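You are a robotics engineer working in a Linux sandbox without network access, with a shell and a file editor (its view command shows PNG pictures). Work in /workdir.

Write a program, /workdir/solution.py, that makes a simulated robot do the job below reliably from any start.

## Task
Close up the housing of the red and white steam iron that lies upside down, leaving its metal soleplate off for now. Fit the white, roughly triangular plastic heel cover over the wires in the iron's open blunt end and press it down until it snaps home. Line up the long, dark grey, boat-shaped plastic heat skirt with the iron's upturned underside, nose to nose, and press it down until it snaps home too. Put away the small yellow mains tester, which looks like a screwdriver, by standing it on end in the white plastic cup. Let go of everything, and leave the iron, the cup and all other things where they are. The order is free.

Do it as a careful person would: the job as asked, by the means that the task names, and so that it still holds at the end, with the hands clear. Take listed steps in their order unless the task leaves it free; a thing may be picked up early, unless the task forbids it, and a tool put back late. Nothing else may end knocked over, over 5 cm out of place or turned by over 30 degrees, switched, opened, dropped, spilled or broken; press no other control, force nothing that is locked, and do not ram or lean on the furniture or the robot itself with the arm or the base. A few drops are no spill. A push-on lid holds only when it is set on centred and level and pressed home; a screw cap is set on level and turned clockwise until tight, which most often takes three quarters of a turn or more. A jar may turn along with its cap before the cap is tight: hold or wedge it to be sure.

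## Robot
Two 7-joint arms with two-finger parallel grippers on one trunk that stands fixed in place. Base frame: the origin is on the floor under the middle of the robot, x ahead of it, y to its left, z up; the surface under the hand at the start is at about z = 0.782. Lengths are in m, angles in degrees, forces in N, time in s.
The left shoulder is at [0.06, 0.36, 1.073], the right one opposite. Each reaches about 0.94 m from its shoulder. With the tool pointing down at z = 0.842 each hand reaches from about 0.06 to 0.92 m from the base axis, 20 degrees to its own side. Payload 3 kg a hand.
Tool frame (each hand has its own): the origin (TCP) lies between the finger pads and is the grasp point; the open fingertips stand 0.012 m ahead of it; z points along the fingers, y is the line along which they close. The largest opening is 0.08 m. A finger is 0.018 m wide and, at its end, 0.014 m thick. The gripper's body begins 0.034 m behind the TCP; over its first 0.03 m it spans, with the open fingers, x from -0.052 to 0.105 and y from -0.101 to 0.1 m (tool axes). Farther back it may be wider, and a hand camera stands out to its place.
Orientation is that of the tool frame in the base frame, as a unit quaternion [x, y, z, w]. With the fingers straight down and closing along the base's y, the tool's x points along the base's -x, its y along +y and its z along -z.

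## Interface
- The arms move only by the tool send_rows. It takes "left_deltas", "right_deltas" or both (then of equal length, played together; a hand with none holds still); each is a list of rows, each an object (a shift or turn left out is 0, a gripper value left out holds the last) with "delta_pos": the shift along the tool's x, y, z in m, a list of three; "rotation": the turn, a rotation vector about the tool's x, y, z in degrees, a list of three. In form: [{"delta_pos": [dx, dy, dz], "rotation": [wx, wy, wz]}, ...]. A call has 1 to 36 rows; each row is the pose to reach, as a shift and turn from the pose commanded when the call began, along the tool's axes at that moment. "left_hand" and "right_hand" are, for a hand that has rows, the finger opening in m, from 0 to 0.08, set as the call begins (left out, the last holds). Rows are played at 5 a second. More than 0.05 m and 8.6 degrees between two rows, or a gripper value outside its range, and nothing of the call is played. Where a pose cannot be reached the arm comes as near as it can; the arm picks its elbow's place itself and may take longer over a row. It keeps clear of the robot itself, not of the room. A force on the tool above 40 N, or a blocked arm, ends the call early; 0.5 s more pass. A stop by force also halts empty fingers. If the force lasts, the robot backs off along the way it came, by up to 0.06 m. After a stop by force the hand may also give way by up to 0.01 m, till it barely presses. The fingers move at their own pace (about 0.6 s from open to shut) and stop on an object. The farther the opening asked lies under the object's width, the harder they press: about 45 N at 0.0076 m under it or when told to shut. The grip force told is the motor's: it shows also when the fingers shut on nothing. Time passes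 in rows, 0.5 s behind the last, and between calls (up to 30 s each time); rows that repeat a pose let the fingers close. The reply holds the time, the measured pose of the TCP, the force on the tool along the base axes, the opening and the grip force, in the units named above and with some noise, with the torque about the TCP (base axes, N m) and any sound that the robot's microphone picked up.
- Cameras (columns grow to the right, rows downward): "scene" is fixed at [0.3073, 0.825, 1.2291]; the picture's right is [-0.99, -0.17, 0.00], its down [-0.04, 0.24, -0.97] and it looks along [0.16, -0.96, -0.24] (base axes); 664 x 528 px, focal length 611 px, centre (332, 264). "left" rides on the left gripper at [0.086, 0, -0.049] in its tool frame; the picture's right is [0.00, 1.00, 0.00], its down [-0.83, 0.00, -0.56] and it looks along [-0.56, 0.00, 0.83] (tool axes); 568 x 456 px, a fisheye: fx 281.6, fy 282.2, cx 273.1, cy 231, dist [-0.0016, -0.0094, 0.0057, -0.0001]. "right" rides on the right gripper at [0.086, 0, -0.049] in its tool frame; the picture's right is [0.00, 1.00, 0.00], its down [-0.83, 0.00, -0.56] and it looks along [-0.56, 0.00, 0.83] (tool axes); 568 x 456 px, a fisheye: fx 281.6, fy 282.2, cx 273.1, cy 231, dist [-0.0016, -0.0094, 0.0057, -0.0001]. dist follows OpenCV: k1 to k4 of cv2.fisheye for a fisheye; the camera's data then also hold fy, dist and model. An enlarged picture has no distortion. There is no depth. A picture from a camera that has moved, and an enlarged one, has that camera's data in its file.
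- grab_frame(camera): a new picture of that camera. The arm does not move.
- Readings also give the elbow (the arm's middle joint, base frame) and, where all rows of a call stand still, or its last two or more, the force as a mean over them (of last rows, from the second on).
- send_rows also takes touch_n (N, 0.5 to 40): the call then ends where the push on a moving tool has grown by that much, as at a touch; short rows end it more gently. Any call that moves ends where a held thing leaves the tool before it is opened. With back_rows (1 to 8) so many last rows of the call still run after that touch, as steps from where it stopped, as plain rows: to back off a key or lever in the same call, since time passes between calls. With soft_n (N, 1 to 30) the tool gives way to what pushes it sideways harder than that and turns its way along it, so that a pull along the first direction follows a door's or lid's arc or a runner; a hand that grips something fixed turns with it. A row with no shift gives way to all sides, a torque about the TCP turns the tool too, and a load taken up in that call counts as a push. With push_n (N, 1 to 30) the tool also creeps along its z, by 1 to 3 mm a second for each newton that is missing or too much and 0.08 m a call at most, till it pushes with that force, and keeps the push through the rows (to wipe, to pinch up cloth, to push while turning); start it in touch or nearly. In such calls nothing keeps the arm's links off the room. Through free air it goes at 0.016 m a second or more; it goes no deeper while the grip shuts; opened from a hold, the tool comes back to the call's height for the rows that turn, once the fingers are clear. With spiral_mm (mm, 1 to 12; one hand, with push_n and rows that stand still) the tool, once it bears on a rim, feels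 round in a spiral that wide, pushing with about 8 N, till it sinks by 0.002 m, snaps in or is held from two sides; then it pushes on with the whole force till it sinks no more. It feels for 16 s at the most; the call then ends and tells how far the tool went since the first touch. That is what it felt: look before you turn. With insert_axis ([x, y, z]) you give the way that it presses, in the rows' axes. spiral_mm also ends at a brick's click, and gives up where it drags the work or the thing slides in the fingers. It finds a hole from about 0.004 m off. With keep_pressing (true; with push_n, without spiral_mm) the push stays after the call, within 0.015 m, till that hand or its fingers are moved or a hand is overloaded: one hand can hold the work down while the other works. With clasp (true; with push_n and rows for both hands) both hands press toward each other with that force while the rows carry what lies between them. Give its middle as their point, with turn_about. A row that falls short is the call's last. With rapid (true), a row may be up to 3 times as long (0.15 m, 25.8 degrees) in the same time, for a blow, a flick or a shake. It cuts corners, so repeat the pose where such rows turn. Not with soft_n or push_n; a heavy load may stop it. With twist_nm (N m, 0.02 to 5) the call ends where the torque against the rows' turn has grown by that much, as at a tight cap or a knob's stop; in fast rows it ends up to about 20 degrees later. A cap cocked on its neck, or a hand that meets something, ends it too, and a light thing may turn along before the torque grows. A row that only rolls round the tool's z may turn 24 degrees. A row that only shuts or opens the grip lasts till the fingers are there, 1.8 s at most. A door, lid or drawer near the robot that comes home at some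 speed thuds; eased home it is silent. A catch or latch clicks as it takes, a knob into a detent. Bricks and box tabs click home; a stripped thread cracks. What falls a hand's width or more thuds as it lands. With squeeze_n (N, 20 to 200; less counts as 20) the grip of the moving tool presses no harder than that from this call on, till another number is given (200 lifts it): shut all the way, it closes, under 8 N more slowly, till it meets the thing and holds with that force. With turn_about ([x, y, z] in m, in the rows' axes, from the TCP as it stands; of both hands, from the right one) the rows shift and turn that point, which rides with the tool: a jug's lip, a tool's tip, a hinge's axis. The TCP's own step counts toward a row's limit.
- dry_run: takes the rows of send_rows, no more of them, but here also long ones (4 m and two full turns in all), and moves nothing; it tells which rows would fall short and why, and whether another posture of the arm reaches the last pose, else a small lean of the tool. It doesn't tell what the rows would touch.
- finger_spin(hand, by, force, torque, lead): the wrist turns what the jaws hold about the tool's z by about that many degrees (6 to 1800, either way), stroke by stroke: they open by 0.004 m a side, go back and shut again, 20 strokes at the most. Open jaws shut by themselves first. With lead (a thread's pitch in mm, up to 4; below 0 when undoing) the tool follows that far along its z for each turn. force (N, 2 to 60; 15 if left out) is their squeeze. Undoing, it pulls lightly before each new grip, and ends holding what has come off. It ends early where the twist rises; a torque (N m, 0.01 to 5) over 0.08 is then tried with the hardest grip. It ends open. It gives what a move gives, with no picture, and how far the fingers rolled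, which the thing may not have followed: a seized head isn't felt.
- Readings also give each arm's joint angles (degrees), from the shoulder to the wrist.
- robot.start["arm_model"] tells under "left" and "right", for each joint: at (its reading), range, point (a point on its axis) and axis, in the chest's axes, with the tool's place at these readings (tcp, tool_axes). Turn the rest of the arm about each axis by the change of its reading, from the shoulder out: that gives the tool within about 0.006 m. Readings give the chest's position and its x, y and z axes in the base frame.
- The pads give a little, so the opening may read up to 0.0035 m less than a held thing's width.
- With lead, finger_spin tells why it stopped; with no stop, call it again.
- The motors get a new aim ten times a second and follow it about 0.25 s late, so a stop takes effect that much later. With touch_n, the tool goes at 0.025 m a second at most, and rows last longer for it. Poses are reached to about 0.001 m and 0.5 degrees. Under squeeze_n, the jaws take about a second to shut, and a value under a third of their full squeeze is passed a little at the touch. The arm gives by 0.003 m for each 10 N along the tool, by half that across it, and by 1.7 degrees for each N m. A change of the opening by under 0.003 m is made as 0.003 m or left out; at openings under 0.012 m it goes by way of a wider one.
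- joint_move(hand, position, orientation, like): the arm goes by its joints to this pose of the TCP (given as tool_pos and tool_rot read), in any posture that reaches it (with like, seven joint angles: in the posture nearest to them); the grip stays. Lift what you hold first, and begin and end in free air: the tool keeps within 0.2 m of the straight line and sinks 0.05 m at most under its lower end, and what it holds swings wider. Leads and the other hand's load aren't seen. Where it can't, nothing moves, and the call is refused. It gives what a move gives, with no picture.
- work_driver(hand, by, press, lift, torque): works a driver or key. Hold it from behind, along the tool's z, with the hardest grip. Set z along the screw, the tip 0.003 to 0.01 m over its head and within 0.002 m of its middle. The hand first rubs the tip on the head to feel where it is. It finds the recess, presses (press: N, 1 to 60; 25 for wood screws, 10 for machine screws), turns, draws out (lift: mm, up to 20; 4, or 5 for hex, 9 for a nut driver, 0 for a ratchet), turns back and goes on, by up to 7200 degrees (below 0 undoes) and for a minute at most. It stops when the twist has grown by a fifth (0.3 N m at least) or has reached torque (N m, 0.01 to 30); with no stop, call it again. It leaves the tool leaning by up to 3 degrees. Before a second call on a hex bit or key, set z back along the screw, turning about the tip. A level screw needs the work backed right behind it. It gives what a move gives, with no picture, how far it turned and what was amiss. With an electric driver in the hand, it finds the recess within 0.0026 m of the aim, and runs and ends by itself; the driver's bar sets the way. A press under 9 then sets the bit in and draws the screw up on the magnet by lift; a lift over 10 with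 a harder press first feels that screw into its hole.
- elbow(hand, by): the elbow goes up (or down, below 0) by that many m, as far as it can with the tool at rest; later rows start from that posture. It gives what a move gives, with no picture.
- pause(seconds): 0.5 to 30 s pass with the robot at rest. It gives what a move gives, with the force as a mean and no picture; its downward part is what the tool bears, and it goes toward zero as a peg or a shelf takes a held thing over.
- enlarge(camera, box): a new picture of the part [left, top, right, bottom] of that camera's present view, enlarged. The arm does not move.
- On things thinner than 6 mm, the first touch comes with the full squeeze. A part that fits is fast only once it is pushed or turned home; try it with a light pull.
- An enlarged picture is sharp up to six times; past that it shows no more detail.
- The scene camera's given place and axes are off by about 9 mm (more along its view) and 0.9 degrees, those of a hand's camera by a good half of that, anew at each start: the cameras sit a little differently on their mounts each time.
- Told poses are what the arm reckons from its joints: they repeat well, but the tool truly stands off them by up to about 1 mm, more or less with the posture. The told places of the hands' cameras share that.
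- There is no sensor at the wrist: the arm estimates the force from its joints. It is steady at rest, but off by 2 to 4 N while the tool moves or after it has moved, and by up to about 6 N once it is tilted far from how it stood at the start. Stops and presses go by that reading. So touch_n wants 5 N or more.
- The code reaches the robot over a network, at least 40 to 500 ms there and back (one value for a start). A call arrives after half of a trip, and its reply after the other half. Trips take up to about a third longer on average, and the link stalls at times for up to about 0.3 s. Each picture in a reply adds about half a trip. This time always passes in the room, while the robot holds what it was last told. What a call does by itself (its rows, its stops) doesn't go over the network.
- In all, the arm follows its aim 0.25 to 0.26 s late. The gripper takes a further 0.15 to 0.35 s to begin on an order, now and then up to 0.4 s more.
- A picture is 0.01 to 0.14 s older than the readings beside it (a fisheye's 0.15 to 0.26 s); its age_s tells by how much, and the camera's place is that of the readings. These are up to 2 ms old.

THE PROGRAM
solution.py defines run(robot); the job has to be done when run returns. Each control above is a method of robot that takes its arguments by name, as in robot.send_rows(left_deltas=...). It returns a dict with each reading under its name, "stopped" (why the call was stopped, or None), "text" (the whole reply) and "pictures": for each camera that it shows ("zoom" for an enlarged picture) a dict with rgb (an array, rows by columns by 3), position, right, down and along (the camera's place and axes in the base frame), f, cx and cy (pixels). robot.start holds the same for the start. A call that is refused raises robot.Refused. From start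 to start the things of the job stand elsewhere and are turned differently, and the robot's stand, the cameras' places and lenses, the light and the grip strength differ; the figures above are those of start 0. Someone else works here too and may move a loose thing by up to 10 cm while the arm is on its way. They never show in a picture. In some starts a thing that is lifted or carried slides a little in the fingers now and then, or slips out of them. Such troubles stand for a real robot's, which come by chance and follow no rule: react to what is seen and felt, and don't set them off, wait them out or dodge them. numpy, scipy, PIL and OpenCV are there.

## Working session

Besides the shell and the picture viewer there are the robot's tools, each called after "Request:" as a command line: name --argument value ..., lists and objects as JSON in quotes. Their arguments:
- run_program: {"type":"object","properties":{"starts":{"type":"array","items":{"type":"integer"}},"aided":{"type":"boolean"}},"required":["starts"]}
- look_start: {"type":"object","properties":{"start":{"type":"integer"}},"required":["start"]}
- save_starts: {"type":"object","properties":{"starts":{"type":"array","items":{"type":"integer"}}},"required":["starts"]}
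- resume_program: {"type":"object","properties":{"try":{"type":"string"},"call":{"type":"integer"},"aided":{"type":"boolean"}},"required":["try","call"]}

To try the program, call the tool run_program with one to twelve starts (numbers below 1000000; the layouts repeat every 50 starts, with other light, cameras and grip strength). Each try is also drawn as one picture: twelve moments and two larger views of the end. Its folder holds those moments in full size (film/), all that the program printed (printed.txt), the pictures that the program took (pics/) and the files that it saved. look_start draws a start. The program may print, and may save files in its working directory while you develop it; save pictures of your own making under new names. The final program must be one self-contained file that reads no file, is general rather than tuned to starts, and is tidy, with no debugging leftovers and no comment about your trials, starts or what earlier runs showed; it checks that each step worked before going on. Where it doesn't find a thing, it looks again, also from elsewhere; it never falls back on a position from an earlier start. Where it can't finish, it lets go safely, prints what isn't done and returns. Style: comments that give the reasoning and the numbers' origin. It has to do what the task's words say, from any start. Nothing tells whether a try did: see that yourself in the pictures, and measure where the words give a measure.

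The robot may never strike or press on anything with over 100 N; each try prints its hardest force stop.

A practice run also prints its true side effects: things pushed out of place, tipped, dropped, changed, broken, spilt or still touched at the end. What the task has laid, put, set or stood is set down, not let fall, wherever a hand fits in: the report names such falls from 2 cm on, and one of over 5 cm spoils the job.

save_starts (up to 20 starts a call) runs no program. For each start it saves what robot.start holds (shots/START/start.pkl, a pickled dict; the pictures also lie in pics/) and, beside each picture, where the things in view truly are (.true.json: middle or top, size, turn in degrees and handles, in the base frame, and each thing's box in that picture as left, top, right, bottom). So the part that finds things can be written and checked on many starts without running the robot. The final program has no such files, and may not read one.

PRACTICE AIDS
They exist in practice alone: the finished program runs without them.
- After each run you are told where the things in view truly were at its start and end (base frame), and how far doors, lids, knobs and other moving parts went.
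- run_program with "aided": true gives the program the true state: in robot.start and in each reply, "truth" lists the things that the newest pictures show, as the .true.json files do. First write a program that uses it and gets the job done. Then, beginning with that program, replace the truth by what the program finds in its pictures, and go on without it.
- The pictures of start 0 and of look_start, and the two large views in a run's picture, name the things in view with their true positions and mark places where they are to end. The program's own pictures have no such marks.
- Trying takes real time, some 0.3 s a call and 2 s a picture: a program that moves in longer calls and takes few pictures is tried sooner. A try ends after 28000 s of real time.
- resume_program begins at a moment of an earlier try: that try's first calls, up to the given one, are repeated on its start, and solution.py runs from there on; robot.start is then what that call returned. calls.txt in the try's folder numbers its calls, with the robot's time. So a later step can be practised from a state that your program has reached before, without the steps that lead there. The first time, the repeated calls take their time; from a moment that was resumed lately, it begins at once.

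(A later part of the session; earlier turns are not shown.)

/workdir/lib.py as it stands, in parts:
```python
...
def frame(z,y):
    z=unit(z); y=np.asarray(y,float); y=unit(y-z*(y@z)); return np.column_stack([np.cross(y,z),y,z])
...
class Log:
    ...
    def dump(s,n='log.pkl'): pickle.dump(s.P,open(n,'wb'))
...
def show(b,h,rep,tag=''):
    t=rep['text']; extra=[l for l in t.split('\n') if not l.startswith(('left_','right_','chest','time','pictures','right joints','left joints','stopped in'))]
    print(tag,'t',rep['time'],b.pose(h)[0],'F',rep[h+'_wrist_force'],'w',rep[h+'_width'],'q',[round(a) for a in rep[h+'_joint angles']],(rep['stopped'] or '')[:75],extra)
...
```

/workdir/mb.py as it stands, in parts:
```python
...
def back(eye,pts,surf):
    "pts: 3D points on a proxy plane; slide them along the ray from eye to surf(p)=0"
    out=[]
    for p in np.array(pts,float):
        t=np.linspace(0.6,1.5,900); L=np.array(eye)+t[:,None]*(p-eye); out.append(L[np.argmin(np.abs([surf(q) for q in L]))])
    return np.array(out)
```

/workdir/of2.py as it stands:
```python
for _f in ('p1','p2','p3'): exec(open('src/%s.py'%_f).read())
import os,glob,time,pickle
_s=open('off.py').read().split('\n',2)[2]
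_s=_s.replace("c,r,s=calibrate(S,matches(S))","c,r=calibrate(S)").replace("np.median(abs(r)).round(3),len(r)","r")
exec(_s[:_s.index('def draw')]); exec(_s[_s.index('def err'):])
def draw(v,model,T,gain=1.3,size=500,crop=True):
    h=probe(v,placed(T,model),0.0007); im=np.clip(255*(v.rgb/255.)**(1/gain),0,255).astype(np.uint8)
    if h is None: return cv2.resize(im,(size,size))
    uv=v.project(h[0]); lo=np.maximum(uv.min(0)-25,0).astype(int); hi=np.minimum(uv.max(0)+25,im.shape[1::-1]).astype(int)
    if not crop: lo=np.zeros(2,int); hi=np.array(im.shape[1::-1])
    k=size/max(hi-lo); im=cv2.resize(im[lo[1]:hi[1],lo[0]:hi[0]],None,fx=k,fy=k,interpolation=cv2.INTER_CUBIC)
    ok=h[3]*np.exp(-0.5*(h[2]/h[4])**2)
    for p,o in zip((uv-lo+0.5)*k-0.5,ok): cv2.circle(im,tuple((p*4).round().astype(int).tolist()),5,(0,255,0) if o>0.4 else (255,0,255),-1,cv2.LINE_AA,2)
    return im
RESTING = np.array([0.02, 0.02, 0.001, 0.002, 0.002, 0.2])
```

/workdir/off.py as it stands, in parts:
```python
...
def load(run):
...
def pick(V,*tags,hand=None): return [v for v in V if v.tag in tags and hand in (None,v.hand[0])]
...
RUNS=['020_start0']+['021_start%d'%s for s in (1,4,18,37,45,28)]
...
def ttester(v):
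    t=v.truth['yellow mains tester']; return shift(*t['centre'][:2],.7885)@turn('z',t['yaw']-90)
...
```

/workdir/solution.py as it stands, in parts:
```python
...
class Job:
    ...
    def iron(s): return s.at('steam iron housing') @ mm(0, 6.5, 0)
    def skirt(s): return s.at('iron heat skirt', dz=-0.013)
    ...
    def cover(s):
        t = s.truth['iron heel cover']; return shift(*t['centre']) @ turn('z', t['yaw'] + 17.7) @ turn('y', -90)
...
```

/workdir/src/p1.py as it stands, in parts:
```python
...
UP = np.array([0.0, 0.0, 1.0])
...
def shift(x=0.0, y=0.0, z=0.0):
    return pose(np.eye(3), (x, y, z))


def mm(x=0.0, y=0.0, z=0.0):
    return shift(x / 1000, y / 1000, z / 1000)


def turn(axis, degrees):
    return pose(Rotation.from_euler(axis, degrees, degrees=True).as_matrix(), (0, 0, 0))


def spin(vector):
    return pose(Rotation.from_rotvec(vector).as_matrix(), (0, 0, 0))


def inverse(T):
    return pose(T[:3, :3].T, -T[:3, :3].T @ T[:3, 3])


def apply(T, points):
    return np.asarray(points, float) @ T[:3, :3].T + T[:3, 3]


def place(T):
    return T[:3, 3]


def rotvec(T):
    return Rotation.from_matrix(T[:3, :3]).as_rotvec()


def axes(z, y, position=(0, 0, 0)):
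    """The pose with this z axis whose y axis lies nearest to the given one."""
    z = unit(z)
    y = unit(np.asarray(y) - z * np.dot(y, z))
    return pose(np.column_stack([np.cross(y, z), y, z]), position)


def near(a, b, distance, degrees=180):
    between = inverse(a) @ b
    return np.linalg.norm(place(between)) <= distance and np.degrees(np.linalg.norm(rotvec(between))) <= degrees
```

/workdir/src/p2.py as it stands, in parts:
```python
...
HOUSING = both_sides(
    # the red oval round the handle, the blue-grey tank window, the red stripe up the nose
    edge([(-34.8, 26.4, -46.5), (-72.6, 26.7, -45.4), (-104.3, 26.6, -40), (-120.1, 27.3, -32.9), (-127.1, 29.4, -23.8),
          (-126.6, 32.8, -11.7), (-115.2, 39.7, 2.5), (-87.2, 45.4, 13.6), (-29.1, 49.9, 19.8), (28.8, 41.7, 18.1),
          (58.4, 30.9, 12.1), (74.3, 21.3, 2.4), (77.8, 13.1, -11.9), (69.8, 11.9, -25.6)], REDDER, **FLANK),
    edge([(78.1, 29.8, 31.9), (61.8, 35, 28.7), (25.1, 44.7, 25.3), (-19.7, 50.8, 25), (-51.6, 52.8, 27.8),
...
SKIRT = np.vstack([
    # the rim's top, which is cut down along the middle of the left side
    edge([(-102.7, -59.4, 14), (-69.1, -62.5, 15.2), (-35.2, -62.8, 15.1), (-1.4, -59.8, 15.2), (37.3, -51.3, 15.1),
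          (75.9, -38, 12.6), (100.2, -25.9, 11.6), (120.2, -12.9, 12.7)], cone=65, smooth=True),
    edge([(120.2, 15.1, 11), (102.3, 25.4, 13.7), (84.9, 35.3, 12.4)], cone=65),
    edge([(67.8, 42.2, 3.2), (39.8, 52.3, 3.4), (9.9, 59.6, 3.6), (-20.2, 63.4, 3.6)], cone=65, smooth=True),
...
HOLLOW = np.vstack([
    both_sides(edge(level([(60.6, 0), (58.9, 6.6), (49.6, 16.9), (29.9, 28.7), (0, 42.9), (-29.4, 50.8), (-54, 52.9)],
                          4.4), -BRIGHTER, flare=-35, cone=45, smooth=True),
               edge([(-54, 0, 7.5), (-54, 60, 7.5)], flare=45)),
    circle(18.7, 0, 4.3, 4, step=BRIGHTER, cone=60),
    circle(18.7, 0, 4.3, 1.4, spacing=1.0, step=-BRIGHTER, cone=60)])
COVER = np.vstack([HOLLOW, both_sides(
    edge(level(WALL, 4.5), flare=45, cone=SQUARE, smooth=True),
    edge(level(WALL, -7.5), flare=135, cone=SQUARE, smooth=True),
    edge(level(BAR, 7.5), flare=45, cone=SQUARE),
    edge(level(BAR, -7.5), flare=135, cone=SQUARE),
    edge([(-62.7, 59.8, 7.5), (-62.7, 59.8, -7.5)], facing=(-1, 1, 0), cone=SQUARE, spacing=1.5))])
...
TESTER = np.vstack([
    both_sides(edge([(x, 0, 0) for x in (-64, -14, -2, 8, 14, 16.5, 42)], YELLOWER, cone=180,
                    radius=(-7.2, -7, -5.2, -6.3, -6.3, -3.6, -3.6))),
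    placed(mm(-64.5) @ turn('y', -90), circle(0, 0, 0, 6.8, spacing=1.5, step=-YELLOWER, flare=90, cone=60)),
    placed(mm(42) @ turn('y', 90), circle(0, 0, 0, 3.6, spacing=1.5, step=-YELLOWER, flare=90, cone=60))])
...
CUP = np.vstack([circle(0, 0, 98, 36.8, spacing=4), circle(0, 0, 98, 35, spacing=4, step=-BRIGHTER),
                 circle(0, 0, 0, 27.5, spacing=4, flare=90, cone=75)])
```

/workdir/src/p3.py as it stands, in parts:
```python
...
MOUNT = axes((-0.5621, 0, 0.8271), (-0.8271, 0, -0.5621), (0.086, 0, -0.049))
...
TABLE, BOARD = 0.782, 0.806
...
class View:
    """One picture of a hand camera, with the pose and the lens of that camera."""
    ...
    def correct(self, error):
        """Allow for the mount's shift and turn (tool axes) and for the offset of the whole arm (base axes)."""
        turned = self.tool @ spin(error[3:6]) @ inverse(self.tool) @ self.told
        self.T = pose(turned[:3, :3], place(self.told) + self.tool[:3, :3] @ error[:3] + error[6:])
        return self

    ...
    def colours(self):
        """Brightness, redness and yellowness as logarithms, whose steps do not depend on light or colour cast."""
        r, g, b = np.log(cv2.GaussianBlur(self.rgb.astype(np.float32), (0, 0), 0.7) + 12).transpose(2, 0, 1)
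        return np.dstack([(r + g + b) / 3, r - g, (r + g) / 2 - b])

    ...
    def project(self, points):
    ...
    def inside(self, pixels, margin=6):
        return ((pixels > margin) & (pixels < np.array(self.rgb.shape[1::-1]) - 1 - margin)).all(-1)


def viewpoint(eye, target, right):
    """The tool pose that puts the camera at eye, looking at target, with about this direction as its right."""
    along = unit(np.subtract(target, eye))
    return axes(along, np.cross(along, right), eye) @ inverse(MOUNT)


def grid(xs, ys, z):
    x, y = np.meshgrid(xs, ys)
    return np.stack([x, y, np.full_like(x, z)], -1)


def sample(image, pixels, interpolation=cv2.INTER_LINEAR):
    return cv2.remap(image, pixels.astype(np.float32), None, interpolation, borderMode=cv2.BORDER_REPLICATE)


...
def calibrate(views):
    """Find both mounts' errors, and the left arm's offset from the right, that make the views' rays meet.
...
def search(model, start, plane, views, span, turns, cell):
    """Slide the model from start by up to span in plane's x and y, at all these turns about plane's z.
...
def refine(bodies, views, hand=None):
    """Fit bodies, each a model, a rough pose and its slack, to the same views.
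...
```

```bash
cd /workdir && grep -n "dry_run" -A3 old/*.py | head -30; grep -rh "dry\|short" runs/*/printed.txt | sort | uniq -c | sort -rn | cut -c1-330 | head -8; grep -rh "snap" runs/*/printed.txt | cut -c1-200 | head -3; cat > t.py <<'E'
exec(open('of2.py').read())
for run in RUNS:
    V=load(run); out=[]
    for v in pick(V,'survey')[6:9]+pick(V,'tester'):
        p=apply(ttester(pick(V,'survey')[-1]),[(x,0,0) for x in np.linspace(-.06,.035,20)]); c=sample(v.colours,v.project(p)[None])[0]; out.append(np.median(c,0)[1:].round(2).tolist())
    y=np.concatenate([v.colours[150:300,150:400,2].ravel() for v in pick(V,'survey')])
    print(run,out,np.percentile(y,[50,95,99]).round(2))
E
python t.py
```

```text
      1 watch t 96.0 [ 0.675  -0.0862  1.0513] F [-0.6, 0.8, 0.5] w 0.022 q [24, 26, 13, 98, -32, 26, 38]  ['left hand out of reach, approached as far as the arm can: row 12 (row 12: the arm would meet the other arm; short by 0.021 m and 2.0 degrees)']
      1 in t 97.6 [ 0.6152 -0.0281  0.9644] F [1.6, 1.9, 0.3] w 0.0 q [0, 20, 33, 119, -62, 29, -78]  ['right hand out of reach, approached as far as the arm can: row 2 (row 2: the arm would meet the other arm; short by 0.004 m and 0.0 degrees)']
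press t 42.2 [ 0.9084 -0.0964  0.9493] F [-0.2, 1.5, 3.9] w 0.0 q [20, 65, 3, 45, -49, 45, -107] stopped in row 16 (right hand): the force on the tool changed by as much as was asked; the commanded po
down t 99.3 [ 0.8731 -0.1902  0.9305] F [3.4, 2.9, 0.7] w 0.0148 q [-1, 51, 22, 74, -71, 40, -97] stopped in row 6 (right hand): the force on the tool changed by as much as  ['heard: snap']
020_start0 [[0.15000000596046448, 0.9100000262260437], [0.14000000059604645, 0.6600000262260437], [0.20000000298023224, 1.2100000381469727], [0.11999999731779099, 0.9599999785423279], [0.1599999964237213, 1.190000057220459]] [0.01 0.27 0.46]
021_start1 [[0.18000000715255737, 1.0199999809265137], [0.23999999463558197, 1.4299999475479126], [0.20000000298023224, 1.2100000381469727], [0.14000000059604645, 0.9900000095367432], [0.1599999964237213, 1.1100000143051147]] [0.03 0.3  0.56]
021_start4 [[0.14000000059604645, 1.1699999570846558], [0.14000000059604645, 1.2799999713897705], [0.1599999964237213, 1.0]] [0.03 0.32 0.54]
021_start18 [[0.17000000178813934, 0.8299999833106995], [0.17000000178813934, 0.8199999928474426], [0.20999999344348907, 1.1200000047683716], [0.1599999964237213, 0.8899999856948853], [0.20000000298023224, 1.2300000190734863]] [0.04 0.29 0.41]
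021_start37 [[0.1899999976158142, 1.2000000476837158], [0.20000000298023224, 1.3300000429153442], [0.20000000298023224, 1.1799999475479126], [0.1599999964237213, 0.8600000143051147], [0.17000000178813934, 1.1100000143051147]] [0.02 0.28 0.41]
021_start45 [[0.1599999964237213, 1.090000033378601], [0.18000000715255737, 1.2999999523162842], [0.1599999964237213, 0.8899999856948853]] [0.02 0.28 0.41]
021_start28 [[0.11999999731779099, 0.949999988079071], [0.11999999731779099, 0.9200000166893005], [0.17000000178813934, 1.190000057220459], [0.11999999731779099, 1.0700000524520874], [0.11999999731779099, 1.1200000047683716]] [-0.    0.26  0.37]
```

```bash
cd /workdir && cat > src/p4.py <<'E'
# ----------------------------------------------------------------------------------------------------------- arms

# Fingers straight down, closing along y, with the camera toward the robot. This turn is its own inverse.
DOWN = turn('y', 180)
# A hand at this height clears the iron, the tallest thing on the bench, by 0.1 m.
CRUISE = 1.06
# The force reading is off by up to 4 N in motion, so a touch has to be stronger than that.
TOUCH = 7


class Setback(Exception):
    """A step has not gone as it should, and has to be begun again."""


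class Link:
    """The robot's controls, with the newest readings and a count of the snaps that were heard."""

    def __init__(self, robot):
        self.robot, self.readings, self.snaps = robot, dict(robot.start), 0

    def call(self, control, **arguments):
        try:
            reply = getattr(self.robot, control)(**arguments)
        except self.robot.Refused as why:
            raise Setback(f'{control} was refused: {why}') from None
        self.readings.update(reply)
        self.snaps += 'snap' in reply['text']
        return reply


class Arm:
    """One arm with its gripper and camera. Its poses are in the calibrated frame that both arms share."""

    def __init__(self, link, name):
        self.link, self.name = link, name
        self.side = 1 if name == 'left' else -1
        self.error = np.zeros(9)
        self.load = None  # the thing in the fingers,
        self.grip = None  # the tool's pose in that thing's frame,
        self.span = None  # and the opening at which it was gripped

    def reading(self, what):
        return self.link.readings[f'{self.name}_{what}']

    @property
    def told(self):
        return pose(Rotation.from_quat(self.reading('tool_rot')).as_matrix(), self.reading('tool_pos'))

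    @property
    def pose(self):
        return shift(*self.error[6:]) @ self.told

    @property
    def load_pose(self):
        return self.pose @ inverse(self.grip)

    def twist(self, T):
        """Split an orientation into the wrist's twist from the middle of its range (degrees) and the tool's lean.

        The last joint turns 166 degrees each way from a heading of 64 degrees toward the other arm. Paths are laid
        in these terms, so that they never try to go round through the joint's stop.
        """
        T = turn('z', 64 * self.side) @ T @ DOWN
        _, _, z, w = Rotation.from_matrix(T[:3, :3]).as_quat()
        twist = (np.degrees(2 * np.arctan2(z, w)) + 180) % 360 - 180
        return twist, rotvec(turn('z', -twist) @ T)

    def path(self, waypoints, step):
        """Poses from here through the waypoints, no more than step and 8.3 degrees (a row's limit: 8.6) apart."""
        poses, a = [], self.pose
        for b in waypoints:
            (twist_a, lean_a), (twist_b, lean_b) = self.twist(a), self.twist(b)
            degrees = abs(twist_b - twist_a) + np.degrees(np.linalg.norm(lean_b - lean_a))
            count = int(max(np.linalg.norm(place(b) - place(a)) / step, degrees / 8.3)) + 1
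            for t in np.arange(1, count + 1) / count:
                heading = twist_a + t * (twist_b - twist_a) - 64 * self.side
                poses.append(shift(*place(a) + t * (place(b) - place(a))) @ turn('z', heading)
                             @ spin(lean_a + t * (lean_b - lean_a)) @ DOWN)
            a = b
        return poses

    def rows(self, start, poses):
        steps = [inverse(start) @ T for T in poses]
        return {f'{self.name}_deltas': [{'delta_pos': place(T).tolist(), 'rotation': np.degrees(rotvec(T)).tolist()}
                                        for T in steps]}

    def send(self, start, poses, width=None, touch=None):
        """Play poses as rows, and check that the load is still there. Returns why the call stopped, if it did."""
        options = {key: value for key, value in ((f'{self.name}_hand', width), ('touch_n', touch)) if value is not None}
        stopped = self.link.call('send_rows', **self.rows(start, poses), **options)['stopped']
        if self.load and ('left the tool' in (stopped or '') or self.reading('width') < self.span / 2):
            lost, self.load.pose, self.load = self.load, self.load_pose, None
            raise Setback(f'the {lost.name} slipped out of the {self.name} hand')
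        return stopped

    def move(self, *waypoints, step=0.04, width=None, touch=None):
        """Go through the waypoints. Returns whether it ended early at a touch, which only touch allows."""
        start, poses = self.pose, self.path(waypoints, step) + [waypoints[-1]] * 2
        for first in range(0, len(poses), 36):
            part = poses[first:first + 36]
            if stopped := self.send(start, part, width, touch):
                if touch:
                    return True
                raise Setback(f'the {self.name} arm was {stopped}')
            start, width = part[-1], None
        if not near(self.pose, waypoints[-1], 0.008, 4):
            raise Setback(f'the {self.name} arm fell short of its goal')
        return False

    def flight(self, goal):
        """Waypoints to a goal: straight if it is close by, else over everything."""
        if near(self.pose, goal, 0.04, 15):
            return [goal]
        return [shift(z=max(0, CRUISE - T[2, 3])) @ T for T in (self.pose, goal)] + [goal]

    def fly(self, goal, width=None):
        self.move(*self.flight(goal), width=width)

    def reaches(self, goal):
        if abs(self.twist(goal)[0]) > 155:
            return False
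        poses = self.path(self.flight(goal), 0.1)
        poses = poses[::-int(np.ceil(len(poses) / 36))][::-1]
        return 'short by' not in self.link.call('dry_run', **self.rows(self.pose, poses))['text']

    def park(self):
        """Go high up in front of its own shoulder, out of the other arm's way."""
        self.fly(shift(0.55, 0.42 * self.side, 1.15) @ turn('z', -64 * self.side) @ DOWN)

    def carry(self, *poses, **options):
        """Like move, with the waypoints given for the load."""
        return self.move(*(T @ self.grip for T in poses), **options)

    def set_fingers(self, width):
        """Five rows at rest cover the gripper's delay and its travel."""
        self.send(self.pose, [self.pose] * 5, width=width)

    def close_on(self, thing, thickness, opening):
        """Grip the thing where the hand now is, and check by the opening that it holds the part that was meant."""
        self.set_fingers(0.0)
        if not thickness[0] <= self.reading('width') <= thickness[1]:
            self.set_fingers(opening)
            raise Setback(f'the {self.name} hand missed the {thing.name}')
        self.load, self.grip, self.span = thing, inverse(thing.pose) @ self.pose, self.reading('width')

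    def release(self, opening):
        self.load.pose, self.load = self.load_pose, None
        self.set_fingers(opening)

    def press_home(self):
        """Press straight down in steps of 2 mm until a snap is heard; then ease off. Returns whether it snapped.

        Push fits take 30 N at the most. The arm gives by about a millimetre for each newton here, so the steps
        raise the force gently, and the way that the tool has not followed is what has to be taken back.
        """
        snaps, top, sent = self.link.snaps, self.pose[2, 3], 0.0
        while self.link.snaps == snaps and self.reading('wrist_force')[2] < 32 and sent < 0.045:
            if self.send(self.pose, [mm(z=-2) @ self.pose] * 2):
                return self.link.snaps > snaps
            sent += 0.002
        self.send(self.pose, [shift(z=sent - (top - self.pose[2, 3])) @ self.pose] * 3)
        return self.link.snaps > snaps

    def look(self, target=None, radius=None):
        """Take a picture: the whole view, or an enlargement of what lies within radius of the target."""
        if target is None:
            picture = self.link.call('grab_frame', camera=self.name)['pictures'][self.name]
        else:
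            whole = View(self.link.robot.start['pictures'][self.name], self.told, self.name)
            whole.T = self.pose @ MOUNT
            middle = whole.project(np.asarray(target))
            half = whole.focal[0] * np.arctan(radius / np.linalg.norm(target - whole.eye))
            box = np.clip([middle - half, middle + half], 0, np.array(whole.rgb.shape[1::-1]) - 1)
            picture = self.link.call('enlarge', camera=self.name, box=box.astype(int).ravel().tolist())['pictures']['zoom']
        return View(picture, self.told, self.name).correct(self.error)

    def watch(self, frame, eye):
        """Put the camera at eye (mm in frame), facing frame's origin, with the hand above it, clear of the bench."""
        eye = apply(frame, np.array(eye) / 1000)
        self.fly(viewpoint(eye, place(frame), np.cross(UP, place(frame) - eye)))


E
cat > src/p5.py <<'E'
# -------------------------------------------------------------------------------------------------------- the job

# Where the two parts sit on the housing once they are home, measured in pictures of the closed iron.
SKIRT_SEAT = mm(18.7, 0.2, 61)
COVER_SEAT = mm(-147, 0, 2) @ turn('y', 90)

# Grips, as tool poses in the frames of the things. The iron lies near the end of the arms' reach, so the hand works
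# on it leaning toward its left flank, which faces the robot.
# The skirt is too wide for the jaws, but has an upright tab of 2.5 x 22 x 21 mm at its rear end.
TAB_GRIP = mm(-121, 5, 23.5) @ turn('x', -35) @ turn('z', 90) @ DOWN
# Shut fingertips press on its floor here, inside the rim that bears it, so that it does not tip.
SKIRT_PRESS = mm(-65, 20, 26) @ turn('x', -45) @ turn('z', 90) @ DOWN
# The cover goes on upright, held from above by its bar. No grip from the table gives that, so the left hand picks
# it up and hands it over: by the wall if it lies hollow side up, else across its tapering end.
BAR_GRIP = mm(-64, 4, 0) @ turn('y', -90) @ turn('x', -35) @ turn('z', 90) @ DOWN
WALL_GRIPS = [mm(15, -37 * side, 8) @ turn('z', 20 * side + half_turn) @ DOWN for half_turn in (0, 180) for side in (1, -1)]
TAPER_GRIPS = [mm(36, 0, -7.5) @ turn('z', half_turn) for half_turn in (180, 0)]
# It is handed over above the bare mat, tip down, with the gripped side toward the left arm.
HANDOVER = shift(0.56, 0.04, 0.94) @ turn('z', 75) @ turn('y', 70)
HANDOVER_BY_WALL, HANDOVER_BY_TAPER = HANDOVER @ turn('z', 15), HANDOVER @ turn('z', -15) @ turn('x', 180)
# The tester is taken at the end of its handle, with the fingertips 2 mm over the table. The hand leans toward that
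# end, so that it still comes from above when the tester is upright.
HANDLE_GRIPS = [mm(-57, 0, 10.2) @ turn('y', -30) @ turn('z', half_turn) @ DOWN for half_turn in (180, 0)]

# Slack for refine. A thing at rest is level; one in the fingers can slide and turn only in the plane of the pads.
RESTING = np.array([0.02, 0.02, 0.001, 0.002, 0.002, 0.2])
FREE = np.array([0.02, 0.02, 0.02, 0.1, 0.1, 0.2])
BY_WALL = np.array([0.004, 0.0015, 0.004, 0.015, 0.05, 0.03])
FLAT_HELD = np.array([0.004, 0.004, 0.001, 0.01, 0.01, 0.05])
KNOWN = np.array([0.0005, 0.0005, 0.001, 0.005, 0.005, 0.005])
# A right fit bears out 0.5 to 0.95 of a model's edges, a wrong one under 0.35.
ENOUGH = 0.4
# The tester's yellowness is 0.7 and more; the board and the brass parts stay under 0.5.
YELLOW = 0.55
# Eye, target and heading of the right camera's views of the bench; the left takes their mirror images.
# The wide range of headings is what tells an error of the mount from a shift of the scene.
SURVEY = [((0.42, -0.08, 1.15), (0.48, -0.03, 0.78), 0), ((0.45, -0.10, 1.00), (0.78, -0.06, 0.82), 0),
          ((0.60, 0.09, 1.12), (0.64, -0.03, 0.80), -50), ((0.64, -0.30, 1.10), (0.68, -0.03, 0.80), 90),
          ((0.78, -0.10, 1.20), (0.64, -0.04, 0.80), 140), ((0.80, -0.08, 1.22), (0.86, -0.05, 0.85), 140)]
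# Points on the gripper's body and camera, in the tool frame.
HAND = np.vstack([grid((-0.035, 0.0, 0.035), np.linspace(-0.1, 0.1, 9), z).reshape(-1, 3) for z in (-0.034, -0.08)]
                 + [grid((0.065, 0.105), (-0.025, 0.025), z).reshape(-1, 3) for z in (-0.034, -0.07)])


class Thing:
    """Something to be found: its model, the heights at which its origin can rest, and its pose once known."""

    def __init__(self, name, model, heights, turns=range(0, 360, 4)):
        self.name, self.model, self.heights, self.turns = name, model, heights, turns
        self.pose = None


def yellowness(view, points):
    pixels = view.project(points)
    return sample(view.colours[..., 2], pixels[None])[0] * view.inside(pixels)


class Job:
    def __init__(self, robot):
        self.link = Link(robot)
        self.left, self.right = Arm(self.link, 'left'), Arm(self.link, 'right')
        self.housing = Thing('iron', HOUSING, [BOARD + 0.061])
        self.skirt = Thing('heat skirt', SKIRT, [BOARD + 0.122, BOARD, TABLE])
        self.cover = Thing('heel cover', COVER[len(HOLLOW):], [TABLE + 0.0075, BOARD + 0.0075])
        self.tester = Thing('mains tester', TESTER, [TABLE + 0.0065, BOARD + 0.0065])
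        self.cup = Thing('cup', CUP, [TABLE], turns=[0])
        self.overview = []
        self.picked_from = {}

    # ---- finding things

    def other(self, arm):
        return self.right if arm is self.left else self.left

    def sweep(self, arm):
        """Look the bench over with one arm, while the other keeps out of the way."""
        self.other(arm).park()
        views, mirror = [], np.array([1, -arm.side, 1])
        for eye, target, heading in SURVEY:
            goal = viewpoint(mirror * eye, mirror * target, turn('z', -arm.side * heading)[:3, 1])
            (arm.move if views else arm.fly)(goal)
            views.append(arm.look())
        return views

    def survey(self):
        self.overview += self.sweep(self.left) + self.sweep(self.right)
        errors, gap = calibrate(self.overview)
        if gap > 0.0012:  # the arms' own errors leave gaps of about 0.5 mm
            raise Setback('the cameras could not be calibrated')
        self.left.error, self.right.error = errors['left'], errors['right']

    def spot(self, thing, views, middle, span, hand=None, enough=ENOUGH):
        """Search the views for the thing at rest within span of middle. Notes its pose; returns whether it is there."""
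        fits = []
        for height in thing.heights:
            start = shift(middle[0], middle[1], height)
            guesses = search(thing.model, start, start, views, span, thing.turns, 0.003 if span < 0.2 else 0.004)
            if thing is self.tester:  # so small a shape is matched by clutter too, so its colour has to be right
                core = np.outer(np.linspace(-0.06, 0.035, 20), (1, 0, 0))
                guesses = [T for T in guesses if max(np.median(yellowness(v, apply(T, core))) for v in views) > YELLOW]
                guesses = guesses[:1]
            if guesses:
                fits.append(best_fit(thing.model, guesses, RESTING, views, hand))
                if fits[-1][1] > 0.55:
                    break
        found, share = max(fits, key=lambda fit: fit[1], default=(None, 0))
        if share < enough:
            return False
        if thing is self.cover and best_fit(HOLLOW, [found], KNOWN, views, hand)[1] < 0.3:
            found = best_fit(COVER, [found @ turn('x', 180)], RESTING, views, hand)[0]
        thing.pose = found
        return True

    def find(self, thing, arm, anew=False):
        """Search the whole bench: in the first overview, and if it is not there (any more), in new ones."""
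        def spotted(views):
            # Seen from afar and from all sides, less of a model is borne out; a closer look always follows.
            return self.spot(thing, views, (0.62, 0.0), 0.4, enough=0.3)

        if not anew and (thing.pose is not None or spotted(self.overview)):
            return
        for looker in (arm, self.other(arm)):
            if not looker.load and spotted(self.sweep(looker)):
                return
        thing.pose = None
        raise Setback(f'the {thing.name} is not to be seen')

    def track(self, thing, views, hand):
        """Follow a resting thing that has probably stayed where it was, but may have been shifted by 0.1 m."""
        guesses = [thing.pose] + search(thing.model, thing.pose, thing.pose, views, 0.012, range(-6, 7, 2), 0.003)
        found, share = best_fit(thing.model, guesses, RESTING, views, hand)
        if share > 0.5:
            thing.pose = found
        elif not self.spot(thing, views, place(thing.pose), 0.13, hand):
            thing.pose = None
            self.overview = []
            raise Setback(f'the {thing.name} is no longer where it was')

    def see_in_hand(self, arm, model, slack, views, hand):
        """Measure how the load sits in the fingers, in which it may have slid by up to 25 mm."""
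        pads = arm.pose @ turn('x', 90)
        guesses = [arm.load_pose] + search(model, arm.load_pose, pads, views, 0.025, range(-24, 25, 3), 0.002)
        found, share = best_fit(model, guesses, slack, views, hand)
        if share < ENOUGH:
            raise Setback(f'the {arm.load.name} does not show in the {arm.name} hand')
        arm.load.pose, arm.grip = found, inverse(found) @ arm.pose

    # ---- picking up and putting down

    def has_room(self, tool):
        """Whether the gripper's body keeps 10 mm from the cup and the iron."""
        points = apply(tool, HAND)
        if self.cup.pose is not None:
            x, y, z = apply(inverse(self.cup.pose), points).T
            if np.any((np.hypot(x, y) < 0.047) & (z < 0.11)):
                return False
        if self.housing.pose is not None:
            return not np.any(np.all(np.abs(apply(inverse(self.housing.pose), points)) < (0.155, 0.07, 0.085), 1))
        return True

    def pick(self, thing, choices):
        """Pick a thing up in the first way that is possible, and return the arm and the grip that were used.

        choices() lists the ways for the thing as it now lies: arm, grip, opening, and the thickness to expect.
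        """
        for _ in range(4):
            for arm, grip, opening, thickness in choices():
                if (thing is self.skirt or self.has_room(thing.pose @ grip)) and arm.reaches(thing.pose @ grip):
                    break
            else:
                raise Setback(f'no hand can get at the {thing.name}')
            if thing is not self.skirt:
                self.other(arm).park()
            before = thing.pose
            arm.fly(shift(z=0.14) @ before @ grip, width=opening)
            if not self.spot(thing, [arm.look()], place(before), 0.14, arm.name):
                self.find(thing, arm, anew=True)
            elif near(before, thing.pose, 0.02, 10):
                break
        else:
            raise Setback(f'the {thing.name} does not stay put')
        arm.move(shift(z=0.04) @ thing.pose @ grip)
        before = thing.pose
        self.track(thing, [arm.look()], arm.name)
        if not near(before, thing.pose, 0.008, 6):
            raise Setback(f'the {thing.name} has been moved')
        goal = thing.pose @ grip
        arm.move(shift(z=0.03) @ goal, goal, step=0.01, touch=TOUCH)
        if not near(arm.pose, goal, 0.004):
            raise Setback(f'something is in the way at the {thing.name}')
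        arm.close_on(thing, thickness, opening)
        self.picked_from[thing] = thing.pose
        return arm, grip

    def put_down(self, arm, where):
        """Set the load down by touch with its frame at where, let go, and withdraw."""
        goal = where @ arm.grip
        above = shift(z=0.025) @ goal
        arm.move(*([above] if near(arm.pose, goal, 0.06, 15) else arm.flight(above)))
        arm.move(shift(z=-0.003) @ goal, step=0.005, touch=TOUCH)
        arm.release(min(arm.span + 0.016, 0.08))
        arm.move(shift(z=0.05) @ arm.pose, step=0.02)

    # ---- heat skirt

    def see_iron(self):
        """Measure housing and skirt in the same two pictures, from above and from the flank: the cameras' errors
        then drop out of their relative pose. Returns the skirt's pose on the housing."""
        views = [self.right.look(), self.left.look(apply(self.housing.pose, (0, 0, 0.03)), 0.16)]
        self.track(self.housing, views, 'right')
        if self.right.load:
            self.see_in_hand(self.right, SKIRT, FREE, views, 'right')
        else:
            self.track(self.skirt, views, 'right')
        (self.housing.pose, self.skirt.pose), _ = refine(
            [(HOUSING, self.housing.pose, RESTING), (SKIRT, self.skirt.pose, FREE)], views, 'right')
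        if self.right.load:
            self.right.grip = inverse(self.skirt.pose) @ self.right.pose
        return inverse(self.housing.pose) @ self.skirt.pose

    def lay_skirt(self):
        """Lift the skirt by its tab and lay it on its seat. Sliding it there would drag the housing along."""
        right = self.right
        self.pick(self.skirt, lambda: [(right, TAB_GRIP, 0.02, (0.0015, 0.005))])
        rise = max(0.012, (self.housing.pose @ SKIRT_SEAT)[2, 3] + 0.012 - self.skirt.pose[2, 3])
        right.move(shift(z=rise) @ right.pose, step=0.005)
        for gap in (12, 4, 4, 4):
            right.carry(self.housing.pose @ mm(z=gap) @ SKIRT_SEAT, step=0.01)
            seen = self.see_iron()
            if not near(right.grip, TAB_GRIP, 0.007, 6):
                raise Setback('the heat skirt has slid in the fingers')
            if gap == 4 and near(seen, mm(z=gap) @ SKIRT_SEAT, 0.001, 0.7):
                break
        # Unsnapped, it rests 1 mm over its seat. Going by touch would make the leaning hand give way sideways.
        right.carry(self.housing.pose @ mm(z=1) @ SKIRT_SEAT, step=0.002)
        right.release(0.015)
        right.move(shift(z=0.03) @ right.pose, step=0.01)

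    def fit_skirt(self):
        self.find(self.housing, self.left)
        self.find(self.skirt, self.right)
        self.left.watch(self.housing.pose @ mm(z=20), (100, 290, 70))
        self.lay_skirt()
        if not near(self.see_iron(), mm(z=1) @ SKIRT_SEAT, 0.0025, 1.5):
            raise Setback('the heat skirt lies off its seat')
        goal = self.housing.pose @ SKIRT_SEAT @ SKIRT_PRESS
        self.right.move(shift(z=0.03) @ goal, width=0.0)
        self.right.move(goal, step=0.005)
        if not self.right.press_home():
            raise Setback('the heat skirt did not snap home')
        return True

    # ---- heel cover

    def cover_choices(self):
        if self.cover.pose[2, 2] > 0:
            return [(arm, grip, 0.022, (0.002, 0.007)) for arm in (self.left, self.right) for grip in WALL_GRIPS]
        return [(arm, grip, 0.08, (0.055, 0.076)) for arm in (self.left, self.right) for grip in TAPER_GRIPS]

    def take_cover(self):
        """Get the cover into the right hand, held by its bar."""
        left, right = self.left, self.right
        self.find(self.cover, left)
        arm, grip = self.pick(self.cover, self.cover_choices)
        arm.move(shift(z=0.02) @ arm.pose, step=0.01)
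        by_wall = self.cover.pose[2, 2] > 0
        shown = HANDOVER_BY_WALL if by_wall else HANDOVER_BY_TAPER
        left.carry(shift(z=0.08) @ left.load_pose, shown)
        right.fly(shown @ BAR_GRIP @ shift(z=-0.08), width=0.04)
        self.see_in_hand(left, COVER, BY_WALL if by_wall else FREE / 4, [right.look(), left.look()], 'right')
        goal = self.cover.pose @ BAR_GRIP
        right.move(goal @ shift(z=-0.03), step=0.02)
        right.move(goal, step=0.01, touch=TOUCH)
        right.close_on(self.cover, (0.011, 0.017), 0.04)
        left.release(0.022 if by_wall else 0.08)
        left.move(left.pose @ shift(z=-0.12), step=0.02)

    def upright(self, x, y, z):
        """The cover's pose when it is turned as on its seat and stands this far (mm, iron's axes) off it."""
        return self.housing.pose @ mm(x, y, z) @ COVER_SEAT

    def see_heel(self):
        """Follow the iron, by the skirt that is now fast on it, and check that the cover has not slid."""
        view = self.right.look()
        self.track(self.skirt, [view], 'right')
        (self.skirt.pose, self.cover.pose), _ = refine(
            [(SKIRT, self.skirt.pose, RESTING), (COVER, self.right.load_pose, KNOWN)], [view], 'right')
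        self.housing.pose = self.skirt.pose @ inverse(SKIRT_SEAT)
        self.right.grip = inverse(self.cover.pose) @ self.right.pose

    def fit_cover(self):
        left, right = self.left, self.right
        self.take_cover()
        self.see_in_hand(right, COVER, FLAT_HELD, [right.look(), left.look(place(right.load_pose), 0.09)], 'right')
        left.park()
        right.carry(shift(z=0.05) @ right.load_pose, self.upright(-33, 200, 78))
        self.see_heel()
        right.carry(self.upright(-25, 0, 78), self.upright(-23, 0, 38))
        self.see_heel()
        right.carry(self.upright(-9, 0, 28), self.upright(-8, 0, 8), step=0.01)
        self.see_heel()
        right.carry(self.upright(-8, 0, 8), self.upright(1, 0, 7), self.upright(1, 0, 2), step=0.002)
        if not right.press_home():
            raise Setback('the heel cover did not snap home')
        right.release(0.025)
        return True

    # ---- mains tester

    def tester_in_cup(self):
        """Whether both cameras see yellow in the same place just over the cup's rim."""
        ticks = np.arange(-0.05, 0.05, 0.002)
        points = apply(self.cup.pose, grid(ticks, ticks, 0.108)).reshape(-1, 3)
        views = [self.right.look(), self.left.look(apply(self.cup.pose, (0, 0, 0.09)), 0.13)]
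        return np.sum(np.all([yellowness(view, points) > YELLOW for view in views], 0)) > 8

    def stand_tester(self):
        left, right = self.left, self.right
        self.find(self.cup, left)
        self.find(self.tester, right)
        self.pick(self.tester, lambda: [(right, grip, 0.03, (0.009, 0.016)) for grip in HANDLE_GRIPS])
        right.move(shift(z=0.03) @ right.pose, step=0.01)

        def standing(height, lean=0):
            """Blade down, its tip so high over the middle of the cup's floor, the hand on the far side of the cup."""
            return (shift(*place(self.cup.pose)) @ shift(z=0.003 + height) @ turn('z', -30) @ turn('x', lean)
                    @ turn('y', 90) @ mm(-66))

        right.fly(standing(0.13) @ right.grip)
        left.watch(shift(*place(self.cup.pose)) @ mm(z=130), (40, 280, 100))
        views = [right.look(), left.look(apply(self.cup.pose, (0, 0, 0.13)), 0.17)]
        self.track(self.cup, views[1:], 'left')
        self.see_in_hand(right, TESTER, np.array([0.01, 0.001, 0.01, 0.001, 0.1, 0.02]), views, 'right')
        right.carry(standing(0.13), standing(0.02), standing(0.012, 10), step=0.02)
        right.carry(standing(-0.01, 10), step=0.002, touch=5)
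        right.release(0.04)
        right.move(right.pose @ shift(z=-0.06), step=0.01)
        if not self.tester_in_cup():
            raise Setback('the mains tester does not show in the cup')
        return True

    # ---- the whole

    def withdraw(self):
        """Put down what is held, back both hands out along their fingers, and park them."""
        for arm in (self.left, self.right):
            if arm.load:
                self.put_down(arm, self.picked_from[arm.load])
            if arm.pose[2, 3] < CRUISE:
                arm.move(arm.pose @ shift(z=-0.04), step=0.01)
            arm.park()

    def attempt(self, task, tries):
        for _ in range(tries):
            try:
                task()
                self.withdraw()
                return True
            except Setback as trouble:
                print(f'Setback: {trouble}.')
                self.withdraw()
        return False


def run(robot):
    job = Job(robot)
    job.survey()
    for task in (job.fit_skirt, job.fit_cover, job.stand_tester):
        if not job.attempt(task, 4):
            print('not done', task.__name__)
E
cat > src/dbg.py <<'E'


# ---- development only
import pickle, time, traceback
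_LOG, _TRUTH = [], {}
np.set_printoptions(suppress=True, precision=2, linewidth=200)
def _e(T, T0):
    D = inverse(T0) @ T; return np.r_[place(D) * 1000, np.degrees(rotvec(D))].round(1)
_call = Link.call
def _c(self, control, **a):
    r = _call(self, control, **a); Link.n = getattr(Link, 'n', 0) + 1; Link.me = self
    for t in r.get('truth') or []: _TRUTH[t['name']] = t
    if control == 'dry_run': _p('dry', r['text'][:200])
    elif 'heard' in r['text'] or 'short by' in r['text'] or (r['stopped'] and 'as much as was asked' not in r['stopped']):
        _p('!', [l[:170] for l in r['text'].split('\n') if 'heard' in l or 'short by' in l or 'stopped' in l])
    return r
Link.call = _c
_F = open('trace.txt', 'w')
def _p(*a): print('%3d %5.1f' % (Link.n, Link.me.readings['time']), *a, file=_F, flush=True)
_look = Arm.look
def _l(self, *a):
    v = _look(self, *a); v.n = Link.n; v.tag = traceback.extract_stack()[-2].name; v.truth = dict(_TRUTH); _LOG.append(v); return v
Arm.look = _l
def _wrap(cls, name, show):
    f = getattr(cls, name)
    def g(self, *a, **k):
        r = f(self, *a, **k); _p(name, *show(self, r, *a, **k)); return r
    setattr(cls, name, g)
def _xy(T): return None if T is None else np.r_[place(T) * 1000, np.degrees(np.arctan2(T[1, 0], T[0, 0])), T[2, 2]].round(1)
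_bf = best_fit; _SH = []
def best_fit(*a, **k):
    r = _bf(*a, **k); _SH.append(round(float(r[1]), 2)); return r
def _sh():
    s = list(_SH); _SH.clear(); return s
_wrap(Job, 'spot', lambda s, r, t, *a, **k: (t.name, r, _xy(t.pose), _sh()))
_wrap(Job, 'track', lambda s, r, t, *a: (t.name, _xy(t.pose), _sh()))
_NOM = lambda arm: min([TAB_GRIP, BAR_GRIP] + WALL_GRIPS + TAPER_GRIPS + HANDLE_GRIPS, key=lambda G: np.abs(G - arm.grip)[:3].sum() + 20 * np.abs(G - arm.grip)[:3, 3].sum())
_wrap(Job, 'see_in_hand', lambda s, r, arm, *a: (arm.name, arm.load.name, _e(inverse(arm.grip), inverse(_NOM(arm))), _sh()))
_wrap(Job, 'see_iron', lambda s, r: (_e(r, SKIRT_SEAT),))
_wrap(Job, 'see_heel', lambda s, r: (_e(s.cover.pose @ inverse(COVER_SEAT), s.housing.pose), _e(inverse(s.right.grip), inverse(BAR_GRIP))))
_wrap(Job, 'tester_in_cup', lambda s, r: (r,))
_wrap(Arm, 'close_on', lambda s, r, t, *a: (s.name, t.name, s.span))
_wrap(Arm, 'press_home', lambda s, r: (r,))
_wrap(Job, 'survey', lambda s, r: (s.left.error * 1000, s.right.error * 1000))
_init = Setback.__init__
def _i(self, *a): _init(self, *a); _p('SETBACK', *a)
Setback.__init__ = _i
_run = run
def run(robot):
    try: _run(robot)
    finally:
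        pickle.dump([{k: x for k, x in v.__dict__.items() if k != 'colours'} for v in _LOG], open('views.pkl', 'wb'))
E
cat > mk.sh <<'E'
#!/bin/sh
# mk.sh -> development build; mk.sh final -> the program alone
cd /workdir; cat src/p1.py src/p2.py src/p3.py src/p4.py src/p5.py > solution.py
[ "$1" = final ] || cat src/dbg.py $1 >> solution.py
python -m py_compile solution.py && wc -l solution.py
E
chmod +x mk.sh; ./mk.sh
python - <<'E'
exec(open('/workdir/solution.py').read().split('# ---- development only')[0])
def leaning(lean, x, y, z):
    a = np.radians(lean); return axes((0, -np.sin(a), -np.cos(a)), (-1, 0, 0), np.array([x, y, z]) / 1000)
a=np.radians(20); OLD=turn('y',-90); b=np.radians(30)
for A,B in ((TAB_GRIP,leaning(35,-121,5,23.5)),(SKIRT_PRESS,leaning(45,-65,20,26)),(BAR_GRIP,OLD@leaning(35,0,4,64)),(WALL_GRIPS[0],OLD@axes((-1, 0, 0), (0, np.cos(a), np.sin(a)), (0.008, -0.037, -0.015))),
  (HANDLE_GRIPS[0],axes((np.sin(b), 0, -np.cos(b)), (0, -1, 0), (-0.057, 0, 0.0102))),(HANDOVER_BY_WALL@OLD,shift(0.56, 0.04, 0.94) @ turn('z', 75) @ turn('y', 70) @ turn('y', -90) @ turn('x', 15))): print(np.abs(A-B).max().round(5))
E
```

```text
1090 solution.py
0.0
0.0
0.0
0.0
0.0
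0.0
```

Request:
run_program --starts '[0]'

```text
start 0: the program ran to its end; ended at 528 s after 241 calls; force stops 0; side effects: none; picture: runs/023_start0/film.png
truly, at the start (base frame, m): steam iron housing middle [0.901, -0.066, 0.867], turned 66.0 degrees; yellow mains tester middle [0.486, -0.13, 0.788], turned -90.0 degrees; plastic cup middle [0.363, 0.019, 0.83], turned 134.0 degrees; iron soleplate middle [0.713, -0.135, 0.815], turned 147.0 degrees; black rag middle [0.676, -0.425, 0.799], its own corners [[0.662, -0.26, 0.785], [0.586, -0.575, 0.785], [0.706, -0.574, 0.785], [0.779, -0.282, 0.809]], 56% lying open; iron heat skirt middle [0.882, -0.034, 0.941], turned 57.0 degrees; pliers handle middle [0.822, -0.365, 0.812], turned to 0.0 degrees (shut 0.0, open 32.0); bit case lid middle [0.779, 0.1, 0.819], turned to -0.0 degrees (shut 0.0, open 165.0); steel spring clip middle [0.793, -0.41, 0.808], turned -148.0 degrees; red steam seal middle [0.733, 0.062, 0.809], turned -90.0 degrees; long red screwdriver middle [0.783, -0.239, 0.816], turned -87.0 degrees; iron heel cover middle [0.541, 0.099, 0.789], turned -56.0 degrees; screwdriver bit case middle [0.776, 0.108, 0.81], turned -63.0 degrees; red pliers middle [0.837, -0.377, 0.813], turned 38.0 degrees; white fan capacitor middle [0.809, -0.455, 0.818], turned -36.0 degrees; green screwdriver middle [0.851, -0.275, 0.821], turned -80.0 degrees
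truly, at the end (base frame, m): steam iron housing middle [0.901, -0.066, 0.867], turned 66.0 degrees; yellow mains tester middle [0.545, -0.11, 0.788], turned -91.0 degrees; plastic cup middle [0.363, 0.019, 0.83], turned 134.0 degrees; black rag middle [0.676, -0.425, 0.799], its own corners [[0.662, -0.26, 0.785], [0.586, -0.575, 0.785], [0.706, -0.574, 0.785], [0.779, -0.282, 0.809]], 56% lying open; fan motor shaft middle [0.789, -0.644, 0.913], turned to -0.0 degrees (shut 0.0, open 360.0); large fibre router front antenna middle [0.814, 0.371, 0.838], turned to 4.4 degrees (shut 4.0, open 95.0); white fan capacitor middle [0.809, -0.455, 0.818], turned -36.0 degrees; steel spring clip middle [0.793, -0.41, 0.808], turned -148.0 degrees; pliers handle middle [0.822, -0.365, 0.812], turned to 0.0 degrees (shut 0.0, open 32.0); red pliers middle [0.837, -0.377, 0.813], turned 38.0 degrees
truly, parts that move: pliers handle turns from 0 (shut) to 32 (open) degrees: 0 at the start, 0 to 0 on the way, 0 at the end; bit case lid turns from 0 (shut) to 165 (open) degrees: -0 at the start, -0 to -0 on the way, -0 at the end; fan motor shaft turns from 0 (shut) to 360 (open) degrees: -0 at the start, -0 to -0 on the way, -0 at the end; large fibre router front antenna turns from 4 (shut) to 95 (open) degrees: 4.4 at the start, 4.4 to 4.4 on the way, 4.4 at the end; large fibre router back antenna turns from 18 (shut) to 95 (open) degrees: 17.7 at the start, 17.7 to 17.7 on the way, 17.7 at the end; skirt's neutral contact slides from 0 (shut) to 2 (open) mm: -0 at the start, -0 to -0 on the way, -0 at the end; skirt's live contact slides from 0 (shut) to 2 (open) mm: -0 at the start, -0 to -0 on the way, -0 at the end; brass terminal screw turns from 0 (shut) to 1080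 (open) degrees: 360 at the start, 360 to 360 on the way, 360 at the end
Setback: the iron is not to be seen.
Setback: the iron is not to be seen.
Setback: the iron is not to be seen.
Setback: the iron is not to be seen.
not done fit_skirt
Setback: the heel cover slipped out of the left hand.
Setback: the heel cover slipped out of the left hand.
Setback: the heel cover slipped out of the left hand.
Setback: the heel cover slipped out of the left hand.
not done fit_cover
Setback: the mains tester has been moved.
Setback: something is in the way at the mains tester.
Setback: something is in the way at the mains tester.
Setback: something is in the way at the mains tester.
not done stand_tester
```

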